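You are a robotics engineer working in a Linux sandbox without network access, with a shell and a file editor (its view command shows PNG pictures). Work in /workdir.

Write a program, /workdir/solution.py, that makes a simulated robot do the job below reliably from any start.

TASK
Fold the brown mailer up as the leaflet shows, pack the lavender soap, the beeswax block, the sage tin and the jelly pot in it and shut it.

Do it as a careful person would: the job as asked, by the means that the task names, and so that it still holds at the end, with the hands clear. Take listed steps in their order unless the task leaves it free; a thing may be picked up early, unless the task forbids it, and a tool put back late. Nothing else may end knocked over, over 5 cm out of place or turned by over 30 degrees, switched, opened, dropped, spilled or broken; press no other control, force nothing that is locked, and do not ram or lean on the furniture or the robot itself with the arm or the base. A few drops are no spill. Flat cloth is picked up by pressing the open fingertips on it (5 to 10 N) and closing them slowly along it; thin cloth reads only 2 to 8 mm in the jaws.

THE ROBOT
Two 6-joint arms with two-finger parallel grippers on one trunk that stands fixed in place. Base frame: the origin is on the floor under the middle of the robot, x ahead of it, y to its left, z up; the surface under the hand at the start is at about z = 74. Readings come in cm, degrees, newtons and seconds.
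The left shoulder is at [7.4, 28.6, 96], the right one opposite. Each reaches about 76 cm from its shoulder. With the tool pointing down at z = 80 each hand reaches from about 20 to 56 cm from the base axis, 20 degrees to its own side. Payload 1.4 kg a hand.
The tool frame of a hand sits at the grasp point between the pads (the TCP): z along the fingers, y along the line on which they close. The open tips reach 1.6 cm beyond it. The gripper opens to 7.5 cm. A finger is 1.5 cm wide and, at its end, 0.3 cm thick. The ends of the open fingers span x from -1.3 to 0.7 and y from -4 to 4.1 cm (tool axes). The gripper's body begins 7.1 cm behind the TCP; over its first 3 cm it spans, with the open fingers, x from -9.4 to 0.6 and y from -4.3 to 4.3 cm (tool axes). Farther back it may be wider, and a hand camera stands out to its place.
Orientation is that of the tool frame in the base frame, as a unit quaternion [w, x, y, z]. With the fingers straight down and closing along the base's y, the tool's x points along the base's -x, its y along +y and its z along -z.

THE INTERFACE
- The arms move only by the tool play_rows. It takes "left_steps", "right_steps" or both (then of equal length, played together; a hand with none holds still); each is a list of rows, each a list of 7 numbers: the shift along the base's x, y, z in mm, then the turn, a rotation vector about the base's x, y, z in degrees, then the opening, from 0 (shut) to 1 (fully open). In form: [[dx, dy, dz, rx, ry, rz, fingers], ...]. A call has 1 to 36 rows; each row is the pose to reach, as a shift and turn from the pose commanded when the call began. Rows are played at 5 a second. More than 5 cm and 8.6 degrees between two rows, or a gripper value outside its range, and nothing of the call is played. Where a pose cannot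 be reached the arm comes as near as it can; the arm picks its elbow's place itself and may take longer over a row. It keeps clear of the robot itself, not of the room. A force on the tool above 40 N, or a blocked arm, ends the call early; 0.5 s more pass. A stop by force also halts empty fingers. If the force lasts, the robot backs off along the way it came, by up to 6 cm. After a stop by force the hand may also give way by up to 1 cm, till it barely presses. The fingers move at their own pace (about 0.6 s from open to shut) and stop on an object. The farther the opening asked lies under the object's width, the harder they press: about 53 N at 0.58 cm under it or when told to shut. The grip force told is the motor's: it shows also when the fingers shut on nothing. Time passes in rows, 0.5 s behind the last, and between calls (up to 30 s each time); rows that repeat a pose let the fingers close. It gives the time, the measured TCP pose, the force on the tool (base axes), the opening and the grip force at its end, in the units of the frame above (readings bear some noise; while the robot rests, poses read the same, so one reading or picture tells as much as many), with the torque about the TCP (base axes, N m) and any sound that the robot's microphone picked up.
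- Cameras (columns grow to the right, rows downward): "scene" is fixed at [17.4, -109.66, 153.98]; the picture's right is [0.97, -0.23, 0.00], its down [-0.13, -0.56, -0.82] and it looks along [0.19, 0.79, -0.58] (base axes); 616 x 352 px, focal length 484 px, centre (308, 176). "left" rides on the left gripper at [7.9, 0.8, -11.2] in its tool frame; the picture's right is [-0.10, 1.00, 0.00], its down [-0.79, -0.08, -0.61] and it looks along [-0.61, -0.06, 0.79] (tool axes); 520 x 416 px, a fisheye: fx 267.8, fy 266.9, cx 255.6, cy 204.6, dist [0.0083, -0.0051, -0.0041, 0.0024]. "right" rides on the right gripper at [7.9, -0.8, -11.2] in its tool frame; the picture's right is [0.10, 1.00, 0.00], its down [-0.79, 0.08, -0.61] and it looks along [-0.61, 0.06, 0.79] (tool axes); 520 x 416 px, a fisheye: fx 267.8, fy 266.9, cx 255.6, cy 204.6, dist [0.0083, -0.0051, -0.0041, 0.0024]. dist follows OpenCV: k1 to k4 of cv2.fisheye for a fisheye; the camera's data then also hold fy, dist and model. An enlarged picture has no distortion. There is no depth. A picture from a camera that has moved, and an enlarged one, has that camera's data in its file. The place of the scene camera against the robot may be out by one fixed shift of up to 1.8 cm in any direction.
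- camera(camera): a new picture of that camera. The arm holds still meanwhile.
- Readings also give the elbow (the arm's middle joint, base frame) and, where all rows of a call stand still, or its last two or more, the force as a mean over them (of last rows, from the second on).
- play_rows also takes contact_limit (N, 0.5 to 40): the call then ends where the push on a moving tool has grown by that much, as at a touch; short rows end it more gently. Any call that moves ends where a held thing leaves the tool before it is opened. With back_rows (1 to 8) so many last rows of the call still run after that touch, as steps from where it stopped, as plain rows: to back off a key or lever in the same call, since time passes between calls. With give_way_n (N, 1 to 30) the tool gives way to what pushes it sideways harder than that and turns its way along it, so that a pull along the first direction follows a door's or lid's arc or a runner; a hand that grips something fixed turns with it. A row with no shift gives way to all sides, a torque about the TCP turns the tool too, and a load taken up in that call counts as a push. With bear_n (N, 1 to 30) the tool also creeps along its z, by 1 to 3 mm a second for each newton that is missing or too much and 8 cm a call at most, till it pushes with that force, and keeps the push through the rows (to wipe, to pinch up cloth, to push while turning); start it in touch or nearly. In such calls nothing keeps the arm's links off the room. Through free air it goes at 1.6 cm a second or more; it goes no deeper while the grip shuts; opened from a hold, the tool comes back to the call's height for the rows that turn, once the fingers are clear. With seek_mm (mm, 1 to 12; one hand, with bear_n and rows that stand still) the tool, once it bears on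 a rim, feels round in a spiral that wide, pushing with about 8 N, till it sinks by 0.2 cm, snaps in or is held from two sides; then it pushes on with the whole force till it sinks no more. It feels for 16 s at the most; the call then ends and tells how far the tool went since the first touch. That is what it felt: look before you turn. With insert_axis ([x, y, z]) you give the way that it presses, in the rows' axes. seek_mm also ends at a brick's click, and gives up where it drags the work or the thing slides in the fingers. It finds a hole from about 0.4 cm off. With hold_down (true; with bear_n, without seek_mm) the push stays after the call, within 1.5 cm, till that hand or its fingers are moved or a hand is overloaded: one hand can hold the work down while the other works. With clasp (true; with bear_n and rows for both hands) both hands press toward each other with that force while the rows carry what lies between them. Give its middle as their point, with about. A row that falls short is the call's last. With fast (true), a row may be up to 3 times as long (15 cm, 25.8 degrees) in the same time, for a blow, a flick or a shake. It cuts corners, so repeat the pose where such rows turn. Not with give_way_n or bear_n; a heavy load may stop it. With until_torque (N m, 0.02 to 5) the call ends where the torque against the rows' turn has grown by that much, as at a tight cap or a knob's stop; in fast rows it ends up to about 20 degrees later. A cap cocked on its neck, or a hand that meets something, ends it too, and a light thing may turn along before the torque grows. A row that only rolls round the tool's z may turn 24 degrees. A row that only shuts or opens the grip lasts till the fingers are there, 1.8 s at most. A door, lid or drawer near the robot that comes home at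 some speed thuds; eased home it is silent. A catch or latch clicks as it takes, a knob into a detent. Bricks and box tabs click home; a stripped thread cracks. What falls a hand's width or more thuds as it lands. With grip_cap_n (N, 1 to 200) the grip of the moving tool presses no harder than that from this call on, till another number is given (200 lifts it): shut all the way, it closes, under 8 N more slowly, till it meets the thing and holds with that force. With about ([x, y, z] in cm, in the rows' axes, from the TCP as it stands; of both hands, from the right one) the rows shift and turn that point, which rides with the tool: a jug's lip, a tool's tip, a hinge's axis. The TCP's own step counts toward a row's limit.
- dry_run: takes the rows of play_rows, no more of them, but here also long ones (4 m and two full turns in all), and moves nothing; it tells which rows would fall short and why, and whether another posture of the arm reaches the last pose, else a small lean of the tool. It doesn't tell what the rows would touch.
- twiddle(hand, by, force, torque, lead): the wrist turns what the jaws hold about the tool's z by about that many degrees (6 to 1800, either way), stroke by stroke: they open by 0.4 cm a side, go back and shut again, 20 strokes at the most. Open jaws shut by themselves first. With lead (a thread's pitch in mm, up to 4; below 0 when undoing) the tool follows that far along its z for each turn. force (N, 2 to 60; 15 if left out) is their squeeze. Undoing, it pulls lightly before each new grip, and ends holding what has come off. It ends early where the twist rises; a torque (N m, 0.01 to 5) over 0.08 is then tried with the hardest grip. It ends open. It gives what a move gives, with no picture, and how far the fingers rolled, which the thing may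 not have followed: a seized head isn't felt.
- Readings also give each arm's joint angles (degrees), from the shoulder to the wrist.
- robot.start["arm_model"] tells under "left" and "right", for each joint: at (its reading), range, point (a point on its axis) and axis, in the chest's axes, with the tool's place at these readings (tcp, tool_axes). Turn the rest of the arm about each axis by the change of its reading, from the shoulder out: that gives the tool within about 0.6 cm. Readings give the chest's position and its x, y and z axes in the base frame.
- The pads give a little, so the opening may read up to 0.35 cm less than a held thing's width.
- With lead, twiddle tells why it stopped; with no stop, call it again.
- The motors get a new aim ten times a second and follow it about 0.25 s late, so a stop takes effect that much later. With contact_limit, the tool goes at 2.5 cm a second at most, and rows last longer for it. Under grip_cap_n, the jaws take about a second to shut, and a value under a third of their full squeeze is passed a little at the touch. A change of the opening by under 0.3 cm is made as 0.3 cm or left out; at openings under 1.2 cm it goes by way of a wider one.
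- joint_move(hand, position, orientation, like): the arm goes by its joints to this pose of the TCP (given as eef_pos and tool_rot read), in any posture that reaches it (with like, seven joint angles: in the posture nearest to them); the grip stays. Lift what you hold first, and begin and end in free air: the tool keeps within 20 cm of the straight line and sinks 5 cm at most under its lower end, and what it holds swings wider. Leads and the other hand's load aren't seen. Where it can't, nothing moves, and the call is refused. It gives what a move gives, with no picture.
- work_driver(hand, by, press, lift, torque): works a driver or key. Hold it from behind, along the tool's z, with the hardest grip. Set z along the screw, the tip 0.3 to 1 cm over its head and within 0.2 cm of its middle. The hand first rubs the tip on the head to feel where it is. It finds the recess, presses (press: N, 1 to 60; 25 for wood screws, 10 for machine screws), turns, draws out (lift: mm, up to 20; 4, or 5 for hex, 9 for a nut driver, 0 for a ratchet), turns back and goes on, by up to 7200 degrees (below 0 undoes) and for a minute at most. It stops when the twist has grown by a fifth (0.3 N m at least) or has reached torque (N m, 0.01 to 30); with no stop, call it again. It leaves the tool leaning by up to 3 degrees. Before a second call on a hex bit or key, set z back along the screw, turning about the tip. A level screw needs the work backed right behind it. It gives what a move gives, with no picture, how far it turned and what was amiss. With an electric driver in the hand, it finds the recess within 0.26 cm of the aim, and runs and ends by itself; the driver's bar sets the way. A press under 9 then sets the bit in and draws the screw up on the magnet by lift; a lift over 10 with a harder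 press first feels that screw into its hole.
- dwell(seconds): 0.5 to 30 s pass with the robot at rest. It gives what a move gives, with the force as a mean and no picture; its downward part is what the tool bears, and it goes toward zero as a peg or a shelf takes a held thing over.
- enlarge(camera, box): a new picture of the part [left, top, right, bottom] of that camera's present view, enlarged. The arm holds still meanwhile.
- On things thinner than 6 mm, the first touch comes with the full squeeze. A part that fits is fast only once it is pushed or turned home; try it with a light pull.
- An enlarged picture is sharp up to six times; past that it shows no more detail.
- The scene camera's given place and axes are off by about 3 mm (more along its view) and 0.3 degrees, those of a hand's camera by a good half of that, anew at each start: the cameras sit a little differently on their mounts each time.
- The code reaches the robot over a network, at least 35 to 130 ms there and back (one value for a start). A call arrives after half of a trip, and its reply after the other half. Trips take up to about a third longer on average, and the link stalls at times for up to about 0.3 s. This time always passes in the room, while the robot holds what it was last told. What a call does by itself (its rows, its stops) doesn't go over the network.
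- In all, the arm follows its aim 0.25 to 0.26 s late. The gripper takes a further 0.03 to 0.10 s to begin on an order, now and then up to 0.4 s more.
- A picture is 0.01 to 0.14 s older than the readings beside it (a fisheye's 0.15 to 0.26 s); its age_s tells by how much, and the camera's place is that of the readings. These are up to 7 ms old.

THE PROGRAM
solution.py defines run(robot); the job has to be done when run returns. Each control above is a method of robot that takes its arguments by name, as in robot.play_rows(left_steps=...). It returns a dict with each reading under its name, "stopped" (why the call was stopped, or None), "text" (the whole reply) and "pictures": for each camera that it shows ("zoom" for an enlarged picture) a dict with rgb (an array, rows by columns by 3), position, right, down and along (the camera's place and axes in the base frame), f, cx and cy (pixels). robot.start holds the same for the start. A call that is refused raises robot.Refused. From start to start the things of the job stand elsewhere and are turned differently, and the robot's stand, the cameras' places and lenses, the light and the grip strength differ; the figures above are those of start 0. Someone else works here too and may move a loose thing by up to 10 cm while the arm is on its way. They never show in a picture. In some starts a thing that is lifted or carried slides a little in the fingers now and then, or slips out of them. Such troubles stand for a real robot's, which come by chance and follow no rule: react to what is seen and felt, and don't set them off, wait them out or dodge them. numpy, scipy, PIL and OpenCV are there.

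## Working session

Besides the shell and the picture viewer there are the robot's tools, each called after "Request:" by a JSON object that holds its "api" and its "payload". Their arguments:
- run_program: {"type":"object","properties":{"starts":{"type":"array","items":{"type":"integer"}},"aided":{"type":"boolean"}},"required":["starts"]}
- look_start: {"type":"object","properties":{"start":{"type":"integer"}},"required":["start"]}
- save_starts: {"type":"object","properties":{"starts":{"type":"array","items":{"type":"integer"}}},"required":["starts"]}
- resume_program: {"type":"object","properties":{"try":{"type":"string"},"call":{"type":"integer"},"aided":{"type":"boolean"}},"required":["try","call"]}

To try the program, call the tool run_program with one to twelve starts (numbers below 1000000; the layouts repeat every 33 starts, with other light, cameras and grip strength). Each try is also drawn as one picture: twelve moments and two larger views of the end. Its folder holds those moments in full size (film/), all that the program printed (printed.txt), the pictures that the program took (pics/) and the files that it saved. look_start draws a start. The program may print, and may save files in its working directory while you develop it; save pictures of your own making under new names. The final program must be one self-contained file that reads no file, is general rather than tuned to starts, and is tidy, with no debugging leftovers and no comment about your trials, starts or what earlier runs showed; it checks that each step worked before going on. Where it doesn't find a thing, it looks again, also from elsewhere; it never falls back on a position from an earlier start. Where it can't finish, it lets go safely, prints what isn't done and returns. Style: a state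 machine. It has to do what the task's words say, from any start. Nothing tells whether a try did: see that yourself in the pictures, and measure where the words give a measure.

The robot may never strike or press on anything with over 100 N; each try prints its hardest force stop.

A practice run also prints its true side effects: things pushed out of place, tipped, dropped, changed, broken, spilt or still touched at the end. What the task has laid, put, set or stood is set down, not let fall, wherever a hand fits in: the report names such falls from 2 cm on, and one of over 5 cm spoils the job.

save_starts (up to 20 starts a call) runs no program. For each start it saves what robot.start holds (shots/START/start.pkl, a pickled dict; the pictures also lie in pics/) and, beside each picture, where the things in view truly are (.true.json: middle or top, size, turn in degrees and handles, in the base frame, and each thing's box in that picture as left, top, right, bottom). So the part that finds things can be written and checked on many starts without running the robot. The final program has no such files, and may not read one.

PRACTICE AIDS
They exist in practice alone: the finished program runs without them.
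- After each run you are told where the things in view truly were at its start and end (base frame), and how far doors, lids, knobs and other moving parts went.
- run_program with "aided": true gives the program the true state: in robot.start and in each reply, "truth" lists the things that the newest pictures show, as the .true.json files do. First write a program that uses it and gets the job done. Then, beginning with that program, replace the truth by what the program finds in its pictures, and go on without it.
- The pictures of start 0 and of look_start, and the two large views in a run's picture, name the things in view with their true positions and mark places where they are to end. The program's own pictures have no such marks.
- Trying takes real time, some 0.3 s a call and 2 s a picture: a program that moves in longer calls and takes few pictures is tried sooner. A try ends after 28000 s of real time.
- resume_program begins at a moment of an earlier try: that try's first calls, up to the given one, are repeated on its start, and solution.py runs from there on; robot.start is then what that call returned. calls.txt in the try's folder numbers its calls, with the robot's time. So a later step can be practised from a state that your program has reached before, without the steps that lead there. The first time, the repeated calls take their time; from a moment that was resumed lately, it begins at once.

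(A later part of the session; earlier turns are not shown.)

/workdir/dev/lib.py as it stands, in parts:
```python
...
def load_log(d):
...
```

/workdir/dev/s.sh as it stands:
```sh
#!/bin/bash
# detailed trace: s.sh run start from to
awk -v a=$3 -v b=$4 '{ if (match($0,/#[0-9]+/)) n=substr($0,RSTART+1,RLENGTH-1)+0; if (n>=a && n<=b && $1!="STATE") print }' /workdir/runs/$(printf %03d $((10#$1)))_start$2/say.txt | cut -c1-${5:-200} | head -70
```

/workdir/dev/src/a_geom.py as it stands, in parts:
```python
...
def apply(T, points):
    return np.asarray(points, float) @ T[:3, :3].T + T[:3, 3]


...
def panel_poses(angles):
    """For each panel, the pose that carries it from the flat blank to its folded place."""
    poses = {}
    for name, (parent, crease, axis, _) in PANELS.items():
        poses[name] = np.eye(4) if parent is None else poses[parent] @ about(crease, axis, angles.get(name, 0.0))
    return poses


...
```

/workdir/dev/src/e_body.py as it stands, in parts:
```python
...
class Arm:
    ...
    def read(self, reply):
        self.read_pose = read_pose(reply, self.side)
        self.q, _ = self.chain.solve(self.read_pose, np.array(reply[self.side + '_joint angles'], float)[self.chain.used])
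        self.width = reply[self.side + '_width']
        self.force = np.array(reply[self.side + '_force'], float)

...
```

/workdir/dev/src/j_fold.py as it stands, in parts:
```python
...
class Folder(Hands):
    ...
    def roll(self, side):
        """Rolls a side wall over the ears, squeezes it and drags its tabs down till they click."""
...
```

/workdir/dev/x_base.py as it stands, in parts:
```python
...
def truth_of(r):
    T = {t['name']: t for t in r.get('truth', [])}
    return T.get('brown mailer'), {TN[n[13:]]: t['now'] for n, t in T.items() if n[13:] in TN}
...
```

```bash
cd /workdir/dev; cat > tab.py <<'E'
exec(open('off.py').read())
def tab(run,S,a,b_):
    A={}
    for e in load_log('/workdir/runs/'+run):
        m,t=truth_of(e['r']); A.update(t)
        if a<=e['n']<=b_ and e['name']!='camera' and 'inner'+S in A:
            o,t,i=[A[k+S] for k in ('outer','top','inner')]; p=apply(panel_poses({'outerL':o,'topL':t,'innerL':i})['innerL'],(3,23.17,.14))
            h='left' if S=='L' else 'right'
            if t+i>160: print(run,e['n'],o,t,i,'tab v %.2f z %.2f'%(p[1],p[2]),'ears',A['frontear'+S],A['backear'+S],'walls',A['front'],A['back'],'w',e['r'].get(h+'_width'),e['r'].get(h+'_grip_force'),e['r'].get(h+'_force'),'click'*('click' in e['r']['text']))
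if __name__=='__main__':
    for a in sys.argv[1:]:
        r,S,x,y=a.split(':'); tab(r,S,int(x),int(y))
E
ls /workdir/runs | grep -E "^0(58|59|60|61|62|63)" | tr '\n' ' '; python3 tab.py 083_start5:R:390:400 083_start23:R:404:416 | cut -c1-170
```

```text
058_start15 059_start15 060_start15 061_start15 062_start15 063_start15 083_start5 392 90.1 69.1 110.8 tab v 9.17 z 0.32 ears 90.0 89.7 walls 81.0 84.6 w 0.93 9.0 [-2.3, 0.4, 8.4] 
083_start5 393 90.4 68.3 111.7 tab v 9.19 z 0.32 ears 90.0 90.0 walls 81.0 84.6 w 0.85 51.9 [-0.9, -1.1, 8.5] 
083_start5 394 90.4 68.3 111.7 tab v 9.19 z 0.32 ears 90.0 90.0 walls 81.0 84.6 w 0.85 51.9 [-1.2, 0.2, 8.2] 
083_start5 395 90.4 68.3 111.6 tab v 9.18 z 0.32 ears 90.0 90.0 walls 81.0 84.6 w 0.93 11.2 [-1.7, -0.1, 7.0] 
083_start5 396 90.4 68.7 111.3 tab v 9.19 z 0.32 ears 90.0 90.0 walls 81.0 84.6 w 0.93 10.5 [-0.5, -1.3, 14.9] 
083_start5 397 90.3 69.9 110.1 tab v 9.18 z 0.30 ears 89.9 89.9 walls 81.0 84.6 w 0.93 11.7 [-0.5, -0.1, 16.7] 
083_start5 398 90.2 72.4 107.8 tab v 9.19 z 0.28 ears 89.7 89.7 walls 81.0 84.6 w 0.93 11.3 [2.6, 1.1, 15.8] 
083_start5 399 90.1 72.8 107.4 tab v 9.19 z 0.27 ears 89.7 89.7 walls 81.0 84.6 w 0.93 10.4 [-0.7, 0.7, -1.6] 
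083_start5 400 89.2 64.9 103.8 tab v 7.96 z 0.51 ears 89.4 89.4 walls 81.0 84.6 w 3.0 0.4 [-0.3, 1.4, -0.9] 
083_start23 405 90.4 77.5 102.7 tab v 9.18 z 0.21 ears 90.0 90.0 walls 87.0 84.6 w 0.96 6.7 [-2.9, -0.9, 6.6] 
083_start23 406 90.4 78.0 102.3 tab v 9.19 z 0.21 ears 90.0 90.0 walls 87.0 84.6 w 0.86 53.8 [-5.3, -2.1, 8.4] 
083_start23 407 90.4 78.0 102.3 tab v 9.19 z 0.21 ears 90.0 90.0 walls 87.0 84.6 w 0.86 53.9 [-5.0, -1.3, 8.1] 
083_start23 408 90.4 78.5 101.8 tab v 9.19 z 0.20 ears 90.0 90.0 walls 87.0 84.6 w 0.92 11.1 [-4.0, -0.4, 7.7] 
083_start23 409 90.4 79.8 100.6 tab v 9.19 z 0.19 ears 90.0 90.0 walls 87.2 84.6 w 0.92 11.6 [-1.2, -1.0, 12.6] click
083_start23 410 90.4 79.8 100.6 tab v 9.19 z 0.19 ears 90.0 90.0 walls 87.3 84.6 w 0.92 10.9 [-4.5, -1.4, 5.6] 
083_start23 411 89.6 79.6 99.6 tab v 9.06 z 0.20 ears 89.5 89.5 walls 87.5 84.6 w 3.04 0.2 [0.1, -1.1, 0.6] 
083_start23 412 89.6 79.6 99.6 tab v 9.06 z 0.20 ears 89.5 89.5 walls 87.5 84.6 w 3.04 0.0 [-0.5, -0.2, -0.4] 
083_start23 413 89.6 79.6 99.6 tab v 9.06 z 0.20 ears 89.5 89.5 walls 87.5 84.6 w 0.0 42.1 [-2.2, -1.4, -0.1] 
083_start23 415 89.6 94.9 85.5 tab v 9.19 z 0.02 ears 89.5 89.5 walls 87.5 84.6 w 0.0 41.4 [-2.7, 1.4, 21.4] 
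083_start23 416 89.6 94.9 85.5 tab v 9.19 z 0.02 ears 89.5 89.5 walls 87.5 84.6 w 0.0 41.6 [0.1, -1.0, -1.7] 
```

```bash
cd /workdir/dev
./s.sh 83 14 277 335 175 | grep -v "hold"; echo; ./s.sh 83 23 330 348 175| grep -v "hold"; echo; ./s.sh 83 5 34 75 175 | grep -v "hold\|look"
```

```text
   #277 look r 0.7 [41.3 -1. ] 5.1 backearR 85~2(86)
   #280 look l 0.82 [41.3 -0.8] 5.2 
   #286 look r 0.85 [41.4 -1.1] 5.7 
#287 flick<raise_flap r[-0.3 -22.2 0.6] lag[-0.3 -0.1 -1.] F[-1 0 7] w3.0 | 
#288 flick<raise_flap r[-0.3 -22.2 0.6] lag[-0.2 -0.1 -0.3] F[-1 1 6] w3.0 | 
#289 flick<raise_flap r[-0.5 -21.7 0.4] lag[-0. 0.2 -0.1] F[1 -4 7] w3.1 | 
#290 flick<raise_flap r[-0.5 -20.6 0.5] lag[0. -0.8 -0.2] F[-1 -2 0] w3.1 | 
#291 flick<raise_flap r[-0.6 -20.7 0.4] lag[0.1 -0.7 -0.1] F[-1 -2 4] w3.1 | 
#293 flick<raise_flap r[-1.4 -19.2 9.1] lag[0.5 -0.4 1.] F[-1 1 -2] w3.0 | 
   #294 look r 0.8 [41.2 -1.1] 4.9 outerR -0~1(1)
   #296 look r 0.75 [41.3 -1. ] 4.8 outerR -0~1(1)
#277 side_walls raise_flap:r | 
   plan plan_flick<plan_flap_f r 0.0 0s (0 10 c180) (0 10 c180) [ -0.5 -22.3   1.8]
   #300 look r 0.89 [41.3 -0.9] 5.1 
#301 flick<raise_flap r[-0.4 -22.5 0.5] lag[-0.2 0.2 -0.7] F[0 0 5] w3.0 | 
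#302 flick<raise_flap r[-0.4 -22.5 0.4] lag[-0.1 0.3 -0.1] F[0 0 4] w3.0 | 
#303 flick<raise_flap r[-0.5 -21.1 0.4] lag[-0. -0.3 -0.1] F[-1 -2 4] w3.0 | 
#305 flick<raise_flap r[-1.2 -19.1 8.8] lag[0.6 -0.4 1.3] F[-1 0 0] w3.0 | 
   #306 look r 0.74 [41.2 -1. ] 4.8 outerR -0~1(0)
   #308 look r 0.78 [41.2 -0.9] 4.7 outerR 0~1(0)
#296 side_walls raise_flap:r | 
   plan plan_flick<plan_flap_f r 0.0 0s (0 10 c180) (0 10 c180) [ -0.5 -22.3   1.8]
   #312 look r 0.87 [41.3 -0.8] 5.1 
#313 flick<raise_flap r[-0.3 -22.5 0.4] lag[-0.2 0.2 -0.7] F[1 -1 8] w3.0 | 
#314 flick<raise_flap r[-0.3 -22.5 0.4] lag[-0.2 0.2 -0.1] F[0 -1 6] w3.0 | 
#315 flick<raise_flap r[-0.4 -22.2 0.4] lag[-0.1 0.8 -0.1] F[1 -5 7] w3.1 | 
#316 flick<raise_flap r[-0.5 -21.1 0.5] lag[-0. -0.3 -0.2] F[1 -5 2] w3.1 | 
#317 flick<raise_flap r[-0.4 -21.1 0.4] lag[-0.1 -0.3 -0.1] F[0 -3 4] w3.1 | 
#319 flick<raise_flap r[-1. -19.2 8.7] lag[0.5 -0.3 1.4] F[1 1 -2] w3.0 | 
   #320 look r 0.75 [41.2 -1.1] 4.7 outerR 0~1(0)
   #322 look r 0.72 [41.2 -1. ] 4.6 outerR 0~1(0)
#308 side_walls raise_flap:r | 
   plan plan_flick<plan_flap_f r 0.0 0s (0 10 c180) (0 10 c180) [ -0.5 -22.3   1.8]
   #327 look r 0.88 [41.3 -0.8] 5.1 
#328 flick<raise_flap r[-0.7 -22.5 0.3] lag[0.2 0.2 -0.5] F[-1 -1 8] w3.0 | 
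#329 flick<raise_flap r[-0.7 -22.6 0.3] lag[0.2 0.3 0.] F[-1 0 6] w3.0 | 
#330 flick<raise_flap r[-0.7 -21.2 0.4] lag[0.2 -0.2 -0.1] F[-1 -4 2] w3.0 | 
#332 flick<raise_flap r[-0.9 -19.1 8.9] lag[0.4 -0.4 1.2] F[0 1 -1] w3.0 | 
   #333 look r 0.77 [41.2 -1. ] 4.8 outerR 0~1(0)
   #335 look r 0.7 [41.6 -1. ] 4.4 outerR -1~1(0)
#322 side_walls raise_flap:r | 
END #335 cpu 85 real 1043

   #330 look r 0.71 [41.3 -0.3] -0.0 backearR 90~2(93)
   #333 look l 0.76 [41.3 -0.2] 0.2 
   #339 look r 0.74 [41.4 -0.3] 0.4 
#340 flick<raise_flap r[-0.2 -22.1 0.3] lag[-0.4 -0.2 -0.5] F[-1 0 6] w3.0 | 
#341 flick<raise_flap r[-0.2 -22.1 0.3] lag[-0.3 -0.2 -0.] F[0 1 5] w3.0 | 
#342 flick<raise_flap r[-0.2 -21.7 0.4] lag[-0.3 0.3 -0.1] F[1 -5 8] w3.0 | 
#343 flick<raise_flap r[-0.2 -21. 0.4] lag[-0.3 -0.3 -0.1] F[-2 -4 1] w3.0 | 
#344 flick<raise_flap r[-0.2 -21.1 0.4] lag[-0.3 -0.3 -0.1] F[0 -2 3] w3.0 | 
#346 flick<raise_flap r[-1.3 -19.3 9.] lag[0.7 -0.2 1.2] F[-1 1 -2] w3.0 | outerR 38
   #347 look r 0.68 [41.3 -0.4] -0.1 outerR 38~1(38)
#330 side_walls raise_flap:r | oR 38
   plan plan_push<choose<bend r 0.2 0s (28 11 c-78) (28 11 c-78) [-10.8  -5.6   7.2]

#34 set_down<clear l[-15.4 30. 4.3] lag[-0. -0.1 0.1] F[0 1 -1] w6.8 | 
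#43 flick<flick_ear r[8.9 -14.5 0.3] lag[-0. -0.1 -0.5] F[-3 0 6] w3.1 | 
#44 flick<flick_ear r[8.9 -14.5 0.3] lag[-0. -0.1 0.] F[0 0 5] w3.1 | 
#45 flick<flick_ear r[9. -13.3 0.4] lag[-0.1 -0.4 -0.1] F[-5 -2 2] w3.1 | 
#46 flick<flick_ear r[9. -10.9 3.7] lag[-0.1 -1.2 0.7] F[1 -2 -2] w3.1 | 
#47 flick_ear<back_wall r[8.7 -15. 3.2] lag[0.4 0.1 0.5] F[4 0 0] w3.1 | 
#34 back_wall flick_ear:r | 
   plan plan_flick<plan_ear_fl r 0.0 0s (0 10 c180) (0 10 c180) [  8.9 -14.6   1.8]
#56 flick<flick_ear r[9.2 -14.5 0.3] lag[-0.3 -0.1 -0.5] F[-1 -2 5] w3.0 | 
#57 flick<flick_ear r[9.2 -14.6 0.3] lag[-0.3 -0. 0.1] F[0 1 4] w3.0 | 
#58 flick<flick_ear r[9.2 -13.5 0.4] lag[-0.3 -0.2 -0.1] F[-3 -4 3] w3.0 | 
#59 flick<flick_ear r[8.9 -10.8 3.7] lag[-0. -1.2 0.7] F[0 0 -1] w3.0 | backearR 2
#60 flick_ear<back_wall r[8.7 -14.9 3.2] lag[0.3 0.1 0.5] F[3 1 -1] w3.0 | 
#50 back_wall flick_ear:r | 
   plan plan_flick<plan_ear_fl r 0.0 0s (0 10 c180) (0 10 c180) [  8.9 -14.6   1.8]
#69 flick<flick_ear r[8.9 -14.7 0.2] lag[-0. 0. -0.4] F[0 -2 6] w3.1 | 
#70 flick<flick_ear r[9. -14.8 0.3] lag[-0.1 0.1 0.1] F[-1 0 6] w3.1 | 
#71 flick<flick_ear r[9. -13.3 0.4] lag[-0.1 -0.4 -0.1] F[-3 -4 4] w3.1 | 
#72 flick<flick_ear r[9. -12.4 3.5] lag[-0.2 0.3 1.] F[-1 -2 0] w3.1 | backearR 34
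#73 flick_ear<back_wall r[8.9 -16.5 2.9] lag[0.1 0.2 0.6] F[3 0 -2] w3.1 | backearR 13
#63 back_wall flick_ear:r | beR 13
   plan plan_pry<choose<pry r 0.2 0s (31 64 c166) (31 64 c166) [ 11.1 -16.9   5.2]
```

```bash
cd /workdir; wc -l dev/src/*
```

```text
   193 dev/src/a_geom.py
    94 dev/src/b_kin.py
   217 dev/src/c_fit.py
   241 dev/src/d_world.py
   228 dev/src/e_body.py
   320 dev/src/f_plan.py
   139 dev/src/g_things.py
   173 dev/src/h_look.py
   312 dev/src/i_hands.py
   337 dev/src/j_fold.py
   118 dev/src/k_pack.py
   288 dev/src/l_job.py
  2660 total
```

```bash
cd /workdir/dev; cat src/j_fold.py
```

```text
# ---------------------------------------------------------------- the folds of the mailer

BENCH, FAR_BENCH = flat_pose(40.7, 0, 0), flat_pose(43.5, 0, 0)
STRADDLES = [(v, tilt, back) for v in (0, 1.5) for tilt in (0, -10) for back in (1, -1)]


def flap_of(side):
    return [name + SUFFIX[side] for name in ('outer', 'top', 'inner')]


class Folder(Hands):
    """The ways in which the hands get at each fold."""

    # card that lies flat on the table

    def plan_flick(self, side, names, edge, marks):
        """An open finger's pad on the cut edge of the last of these panels. marks: (folds, push inwards, push upwards, sink)."""
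        s = SIGN[side]
        stances = [(lean, ahead, back) for lean in (10, 15) for ahead in (0, 8, 16, 24) for back in (-1, 1)]
        dislike = np.array([(lean - 10) / 20 + (ahead / 20) ** 2 for lean, ahead, _ in stances])

        def station(folds, inwards, upwards, shift):
            tip = apply(panel_poses({**self.belief.angles, **folds})[names[-1]], (edge[0], s * edge[1], 0.05)) + shift
            poses = [pad(tip, slanting(ahead, -lean * s), back * X, -s * Y, 3.0) for lean, ahead, back in stances]
            return Station(poses, 3.0, (0, -s * inwards, upwards), folds, names, dislike)

        flat = dict.fromkeys(names, 0.0)
        return self.plan_rigid(side, [station(flat, 0, 0, (0, 0.9 * s, 1.5)), station(flat, 0, 0, 0)]
                               + [station(dict(zip(names, folds)), inwards, upwards, -sink * Z) for folds, inwards, upwards, sink in marks])

    def flick(self, side, planner):
        """Sets a pad on the table beside a cut edge, slides it against the edge and lifts that by friction."""
        course = self.prepare([(partial(planner, side), FLOOR_SPOTS)], 28)
        inwards, T = -SIGN[side] * Y, course.ways[1].T
        self.go({side: shifted(T, -0.9 * inwards - 0.5 * Z)}, speed=0.5)
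        self.go({side: Way(shifted(T, -0.9 * inwards), None, -6 * Z)}, leading=0)
        self.felt(side, TABLE)
        for down in (4, 2, 0, -2):
            self.go({side: Way(T, None, 4 * inwards - down * Z)}, speed=0.5, leading=0)
            if (self.here(side)[:3, 3] - T[:3, 3]) @ inwards > 0:
                break
        if down < 4:
            self.go({side: [Way(T, None, 2 * inwards - 6 * Z), Way(T, None, 4 * inwards - 4 * Z)]}, speed=0.5, leading=0)
        self.go({side: course.ways[2:]}, speed=0.9, ramp=4, leading=0)
        self.belief.nudged(0.2, 0.7)

    def plan_ear_flick(self, side):
        return self.plan_flick(side, ['backear' + SUFFIX[side]], (8.9, 15.2), [([8], 4, 3.5, 0), ([25], 3.6, 2.3, 0), ([46], 2.7, 1.1, 0)])

    def plan_flap_flick(self, side):
        return self.plan_flick(side, flap_of(side), (-0.5, 22.87), [
            ((3, 2, 2), 4, 4, 0), ((10, 6, 6), 4, 4, 0), ((25, 8, 8), 4, 3, 0), ((40, 8, 8), 3.5, 2, 0.2), ((55, 8, 8), 3, 1, 0.6),
            ((70, 8, 8), 2.5, 0, 1), ((80, 8, 8), 2.5, 0, 1.4), ((60, 5, 5), 1, 0, 1.4), ((35, 2, 2), 0, 0, 1), ((30, 2, 2), 0, 0, -3)])

    def flick_ear(self, side):
        self.flick(side, self.plan_ear_flick)
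        self.go({side: [self.here(side), shifted(self.here(side), 4 * SIGN[side] * Y)]}, speed=1.2)
        self.belief.expect('backear' + SUFFIX[side], 12, 7)

    def raise_flap(self, side):
        names = flap_of(side)
        self.flick(side, self.plan_flap_flick)
        self.belief.expect(names[0], 40, 10)
        self.belief.loosen(names[1:], 2.5)

    def plan_pry(self, side):
        """The lower of the open fingers slides in under the raised back ear and on under the back wall, and lifts that by its edge."""
        s = SIGN[side]
        stances = [(lean, yaw, roll) for lean in (64, 60) for yaw in (8, 15, 22, 29, 36) for roll in (0.75, 0.5, 0.25, 0)]
        dislike = np.array([(64 - lean) / 20 + ((yaw - 15) / 20) ** 2 + (0.75 - roll) ** 2 for lean, yaw, roll in stances])
        spare = ('back', 'lid', 'backear' + SUFFIX[side], 'wing' + SUFFIX[side])

        def station(v, z, angle=0, force=0):
            tip, wall, poses = np.array([11.1, v * s, z]), panel_poses({'back': angle})['back'], []
            for lean, yaw, roll in stances:
                along = leaning(-90 * s, lean) + np.tan(np.radians(yaw)) * X
                edge = tip + along * (9.5 - v) * s / along[1]
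                T = about(edge, -Y, roll * angle) @ pad(tip, along, -X, Z, 5.0)
                poses.append(shifted(T, apply(wall, edge * (1, 1, 0)) - edge + z * Z) if angle else T)
            return Station(poses, 5.0, force * (wall[:3, 2] - 0.25 * s * Y), {'back': angle}, spare, dislike)

        sliding = (18, 3), (16.5, 0.7), (15.3, 0.2), (14, 0.2), (11, 0.4), (9.8, 0.7), (6.6, 0.7)
        lifting = (7, 1.0, 25, 6), (7, 1.5 + self.extra['back'] / 12, 40, 7)
        leaving = (7.5, 0.3, 22), (12, 2), (17.5, 2)
        return self.plan_rigid(side, [station(*mark) for mark in sliding + lifting + leaving])

    def pry(self, side):
        far_ear = [(u, -v * SIGN[side], CARD) for u in (8.5, 10) for v in (11, 12.5)]
        course = self.prepare([(partial(self.plan_pry, side), far_ear)])
        self.go({side: course.ways[1]}, speed=1.2)
        self.settle([side])
        self.watch(side)
        self.busy.add(side)
        self.go({side: course.ways[2:7]}, speed=0.6)
        self.go({side: self.here(side)}, leading=0)
        self.belief.loosen(['backear' + SUFFIX[side]], 8)
        self.belief.nudged(0.5, 2)
        self.hold(self.plan_hold(course, FLOOR_SPOTS, 28), 28, lying=False)
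        self.belief.expect('back', self.creased('back', 42), 8)
        extra = 1.0
        for way in course.ways[7:9]:
            for _ in range(3):
                self.shove(side, [Way(way.T, None, extra * way.push)], speed=0.7)
                lag = apply(way.T, TIP * Z)[2] - self.tip(side)[2]
                extra = np.clip(extra + 0.35 * lag, 0.3, 1.6)
                if lag < 0.35:
                    break
        self.robot.dwell(seconds=5)
        self.shove(side, course.ways[9:])
        self.busy.discard(side)
        self.insist('back')
        self.belief.nudged(0.7, 3)

    def plan_haul(self, side, places):
        s, steps = SIGN[side], [{}] * len(places)
        if side in self.locked:
            return self.plan_twist(side, 'outer' + SUFFIX[side], [(u, 15.2 * s) for u in (-2, 0)], s * np.arange(270, 320, 7), steps, places)
        return self.plan_twist(side, 'wing' + SUFFIX[side], [(19.8, 12.4 * s), (17.8, 12.2 * s)], s * np.arange(200, 290, 7), steps, places)

    def haul(self, goal):
        """Pinches a wing of the raised lid, or a finished side wall, and takes the mailer to a place on the table."""
        self.let_go()
        places = [blend(self.belief.box, goal, s) for s in (0.33, 0.67, 1)]
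        course = min((self.plan_haul(side, places) for side in SIDES), key=lambda course: course.cost)
        side = course.side
        self.retire(OTHER[side])
        self.approach(course)
        self.seize(course)
        T = self.here(side)
        self.move({side: [shifted(place @ T, 0.5 * Z) for place in [self.belief.box] + places] + [goal @ T]}, speed=1.2)
        self.settle([side], 0.3)
        self.belief.box = goal
        self.belief.forget_place(1.0, 3.0)
        self.belief.loosen(['back', course.panel], 2.5)
        self.release(side)
        self.watch(side)
        self.inspect(side, 'back')

    def scoop_front(self, side):
        """The other hand lifts the mailer by a wing and lowers its front wall on a finger of this one, which then raises it."""
        s, other, box = SIGN[side], OTHER[side], self.belief.box

        def scoop(tip, lean=43, width=OPEN, push=(0, 0, 0)):
            return Way(pad(tip, leaning(-15 * s, lean), heading(75 * s), X, width), width, push)

        def raising(angle):
            point, towards = spot_on({'front': angle}, 'front', (-11.15, 6.5 * s))
            if angle < 47:
                point = spot_on({'front': angle}, 'front', (-12.38, 6.5 * s))[0] + np.interp(angle, (20, 47), (3, 1.23)) * leaning(0, 43)
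                towards = unit(towards + 0.4 * X)
            return scoop(point, np.interp(angle, (60, 140), (43, 48)), np.interp(angle, (25, 50), (6, 2.4)), self.spring('front', angle) / 4.7 * towards)

        self.let_go()
        self.bring(side, scoop((-15.5, 6.5 * s, 3.5), 40))
        self.settle([side])
        self.watch(side)
        self.go({side: scoop((-15, 6.5 * s, 1.5), 40)}, speed=1.0)
        self.busy.add(side)
        tilt = np.clip(self.belief.angles['back'] - 77, 0, 12)
        low = about((FLOOR_HALF[0], 0, 0), Y, tilt)
        high = shifted(low, (5.2 + 18.5 * np.sin(np.radians(15 - tilt))) * Z)
        course = self.plan_haul(other, [box @ high, box @ low])
        self.approach(course)
        self.seize(course)
        T = self.here(other)
        self.go({other: high @ T}, speed=1.0)
        self.go({side: scoop((-9.2, 6.5 * s, 1.5))}, speed=0.8)
        self.settle([side], 0.2, 2)
        self.go({other: low @ T}, speed=0.8)
        self.release(other)
        T = hand((0.8, -3.8 * s, CARD + 0.25), slanting(3, 21 * s), heading(-110 * s))
        self.cloud = np.vstack([self.cloud, self.mailer(place=box @ about((FLOOR_HALF[0], 0, 0), Y, 13))])
        self.belief.expect('front', 45, 10)
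        self.bring(other, Way(shifted(T, 4 * Z), 0))
        self.mind()
        self.settle([other], 0.3)
        self.go({other: T}, speed=0.7)
        self.go({other: Way(T, None, -12 * Z)}, speed=0.7)
        self.bear_down(other, 28)
        self.shove(side, [raising(a) for a in (40, 50, 60, 75, 90, 105, 115)], speed=0.8)
        rest = self.creased('front', 108)
        self.shove(side, [raising(a) for a in (95, 75, 55)])
        self.reach_for(side, shifted(self.meant(side), (-2.5, 0, 3)))
        self.busy.discard(side)
        self.belief.expect('front', rest, 10)
        self.belief.loosen(['back', course.panel], 7)
        self.belief.nudged(1.0, 3)
        self.let_go()

    # the side walls

    def rolling(self, side, raised, rolled, force, reach=4.3, slack=0.0):
        """The inner finger on a side flap that is raised and rolled by these angles."""
        s, (outer, top, inner) = SIGN[side], flap_of(side)
        folds = {outer: raised, top: min(0.75 * rolled, 90), inner: rolled - min(0.75 * rolled, 90)}
        lean = np.interp(raised + rolled, (40, 106, 178), (35, 28, 0)) if rolled < 85 else 90 - raised
        width = (np.interp(rolled, (55, 72, 88, 105, 120, 180), (0, 3, 6.8, 6.2, 5.1, 0.9)) + slack) * (max(raised, rolled) > 85)
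        T = panel_poses(folds)[inner]
        push = force * (T[:3, 2] - s * T[:3, 1] * np.interp(raised + rolled, (150, 200), (0.4, 0)))
        poses = [pad(apply(T, (u, s * (16.81 + reach), -0.15)) - s * slack / 2 * Y, slanting(ahead, -lean * s), -X, s * Y, min(width, OPEN))
                 for u in (-1.5, -0.5, 0.5) for ahead in (16, 22, 28, 34, 40)]
        return Station(poses, min(width, OPEN), push, folds, (outer, top, inner, 'frontear' + SUFFIX[side], 'backear' + SUFFIX[side]))

    def plan_roll(self, side):
        """The inner finger leads the flap over the ears; the outer one then comes down outside, and the two squeeze."""
        raised, top, inner = (self.belief.angles[name] for name in flap_of(side))
        rolled = np.clip(top + inner, 4, 165)
        if rolled < 85:
            stations = [self.rolling(side, raised - 14, rolled, 0, reach=8), self.rolling(side, raised - 8, rolled, 0)]
        else:
            stations = [self.rolling(side, raised, rolled, 0, slack=1.5) for _ in range(2)]
            stations[0].poses = drawn_back(stations[0].poses, 7.0)
        stations += [self.rolling(side, (raised + 85) / 2, rolled + 4, 1.5), self.rolling(side, 88, rolled + 14, 3)]
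        stations += [self.rolling(side, 90, a, np.interp(a, (35, 80, 105, 150, 180), (4, 5, 4, 4, 0)))
                     for a in (35, 55, 72, 88, 105, 120, 135, 150, 165, 180) if a > rolled + 14]
        return self.plan_rigid(side, stations)

    def roll(self, side):
        """Rolls a side wall over the ears, squeezes it and drags its tabs down till they click."""
        course = self.prepare([(partial(self.plan_roll, side), spots) for spots in (FLOOR_SPOTS, self.side_spots(OTHER[side]))])
        clicks = self.clicks
        self.shove(side, course.ways[1:], speed=0.8)
        self.busy.add(side)
        self.grip(side, 0)
        for push in (0, 12, 18, 24):
            if self.clicks == clicks:
                self.go({side: Way(course.ways[-1].T, 0, -push * Z)}, speed=0.8, hold=5, grip_cap_n=9)
        self.go({side: course.ways[-1].T})
        self.grip(side, 3.0)
        self.go({side: shifted(self.meant(side), 7.5 * Z)}, speed=1.5, grip_cap_n=200)
        self.busy.discard(side)

    def sprang_open(self, side):
        """Looks whether a side wall has come unrolled."""
        outer, top, inner = flap_of(side)
        for name, angle, spread in ((outer, 48, 6), (top, 30, 2), (inner, 35, 25)):
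            self.belief.expect(name, angle, spread)
        return self.inspect(side, outer) < 75

    def press_home(self, side):
        """Presses on the top of a rolled wall."""
        for name in flap_of(side):
            self.belief.expect(name, 90, 2.5)
        poses = touching(np.array([0.7, 9.35 * SIGN[side], 6.7]), -Z, UPRIGHT)
        course = self.plan_rigid(side, [Station(shifted(poses, 2 * Z), dislike=3 * (1 + poses[:, 2, 2])), Station(poses, push=-19 * Z)],
                                 others=self.balls(OTHER[side]))
        above, down = course.ways
        self.approach(course)
        self.go({side: [down.T, down]}, speed=0.7, hold=2)
        self.go({side: [down.T, above]})

    # the lid

    def turn_wing(self, side, to=120):
        """Pinches a wing of the lid and turns it in."""
        s, wing = SIGN[side], 'wing' + SUFFIX[side]
        first = self.belief.angles[wing]
        steps = [{wing: a} for a in stages(first, to, 30)[1:]] + [{wing: 0.6 * to}]
        course = self.prepare([(partial(self.plan_twist, side, wing, [(20.3, 12.4 * s)], s * np.arange(220, 280, 10), steps),
                                self.side_spots(OTHER[side]))])
        self.seize(course)
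        self.twist(course, [{wing: a} for a in stages(first, to, 12)])
        self.robot.dwell(seconds=5)
        self.twist(course, [{wing: a} for a in stages(to, 0.6 * to, 12)])
        self.release(side)
        self.belief.expect(wing, self.creased(wing, to), 9)
        self.belief.nudged(0.3, 1)

    def plan_tuck(self, side, to):
        lid = 80 - self.belief.angles['back']
        steps = [{'lid': lid, 'tuck': a} for a in (to / 3, to * 2 / 3, to)] + [{'tuck': 0.55 * to}]
        course = self.plan_twist(side, 'tuck', [(27.6, 5.0 * SIGN[side])], SIGN[side] * np.arange(180, 260, 10), steps)
        course.lid, course.to = lid, to
        return course

    def turn_tuck(self):
        """Pinches the tuck flap and turns it towards the tray; gives the hand that did."""
        course = self.prepare([(partial(self.plan_tuck, side, to), self.side_spots(OTHER[side])) for to in (90, 80) for side in self.free_first()])
        first, lid, to = self.belief.angles, course.lid, course.to
        self.seize(course)
        self.twist(course, [{'lid': first['lid'] + min(2 * s, 1) * (lid - first['lid']), 'tuck': first['tuck'] + s * (to - first['tuck'])}
                            for s in np.linspace(0, 1, 8)])
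        self.robot.dwell(seconds=15)
        self.twist(course, [{'lid': lid, 'tuck': 0.8 * to}, {'tuck': 0.55 * to}])
        self.release(course.side)
        self.belief.expect('tuck', self.creased('tuck', to, True), 6)
        self.belief.loosen(['lid'], 3)
        return course.side

    def straddling(self, side, lid, tuck, lean=None, slack=0.0, off=0.0):
        """Open fingers across the ridge between lid and tuck flap: one on the flap, the other slack cm above the lid."""
        folds = {'lid': lid, 'tuck': tuck}
        angles = {**self.belief.angles, **folds}
        (low, inwards), (high, downwards) = spot_on(angles, 'tuck', (28.3, 0)), spot_on(angles, 'lid', (21.0, 0))
        levers = np.array([[lever(angles, crease, low, axis) for axis in (X, Z)] for crease in folds])
        push = np.linalg.solve(levers, [self.spring(crease, angle) for crease, angle in folds.items()]) @ (X, Z)
        if not slack:
            push = leaning(0, 28) * min(self.spring('lid', lid) / lever(angles, 'lid', (low + high) / 2, leaning(0, 28)), 8)
        lean = angles['back'] + lid + tuck / 2 - 180 if lean is None else lean
        width = min(((low - high) @ downwards + slack) / (turn(Y, -lean)[:, 0] @ -downwards), OPEN)
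        poses = [pad(low + off * Z + v * SIGN[side] * Y, turn(Y, -lean) @ turn(X, tilt * SIGN[side]) @ -Z, back * Y, X, width)
                 for v, tilt, back in STRADDLES]
        return Station(poses, width, push * (not off), folds, ('lid', 'tuck'))

    def lid_pressing(self, side, lid, lean, width, force):
        folds = {'lid': lid, 'tuck': 180 - lid}
        high = spot_on({**self.belief.angles, **folds}, 'lid', (21.0, 0))[0]
        poses = [pad(high + v * SIGN[side] * Y, turn(Y, -lean) @ turn(X, tilt * SIGN[side]) @ -Z, back * Y, -X, width) for v, tilt, back in STRADDLES]
        return Station(poses, width, -force * Z, folds, ('lid', 'tuck'))

    def plan_shut(self, side):
        lid, tuck = self.belief.angles['lid'], self.belief.angles['tuck']
        lean = np.interp(lid, (0, 35), (20, 4))
        before = [self.straddling(side, lid, tuck, lean, 1.5, off) for off in (4.0, 1.0)]
        folding = [self.straddling(side, lid + s ** 0.7 * (30 - lid), tuck + s * (118 - tuck), lean + s * (3 - lean), min(1.5, 5.5 - 5 * s))
                   for s in np.linspace(0, 1, 7)]
        lowering = [self.straddling(side, a, 118 + 0.12 * (a - 32)) for a in (32, 41, 50, 58, 64, 70)]
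        pressing = [self.lid_pressing(side, *mark) for mark in ((72, 24, 4.2, 4), (75, 8, 5.5, 5), (83, 0, 6, 6), (92, 0, 6, 9))]
        return self.plan_rigid(side, before + folding + lowering + pressing + [self.lid_pressing(side, 72, 0, 6, 0)])

    def shut_lid(self):
        """One open hand folds the tuck flap under, leads it in behind the front wall and presses the lid home."""
        self.let_go()
        course = min((self.plan_shut(side) for side in SIDES), key=lambda course: course.cost)
        self.approach(course)
        side, path = course.side, [station.way(course.picks[0]) for station in self.plan_shut(course.side).stations]
        self.go({side: path[1]}, speed=1.2)
        for way in path[2:-1]:
            self.shove(side, [way], speed=0.6)
        self.robot.dwell(seconds=25)
        self.shove(side, [Way(path[-2].T), path[-1]], speed=0.6)
        for name in ('lid', 'tuck', 'wingL', 'wingR'):
            self.belief.expect(name, 90, 2)
        self.belief.nudged(1.0, 3)
        return side
```

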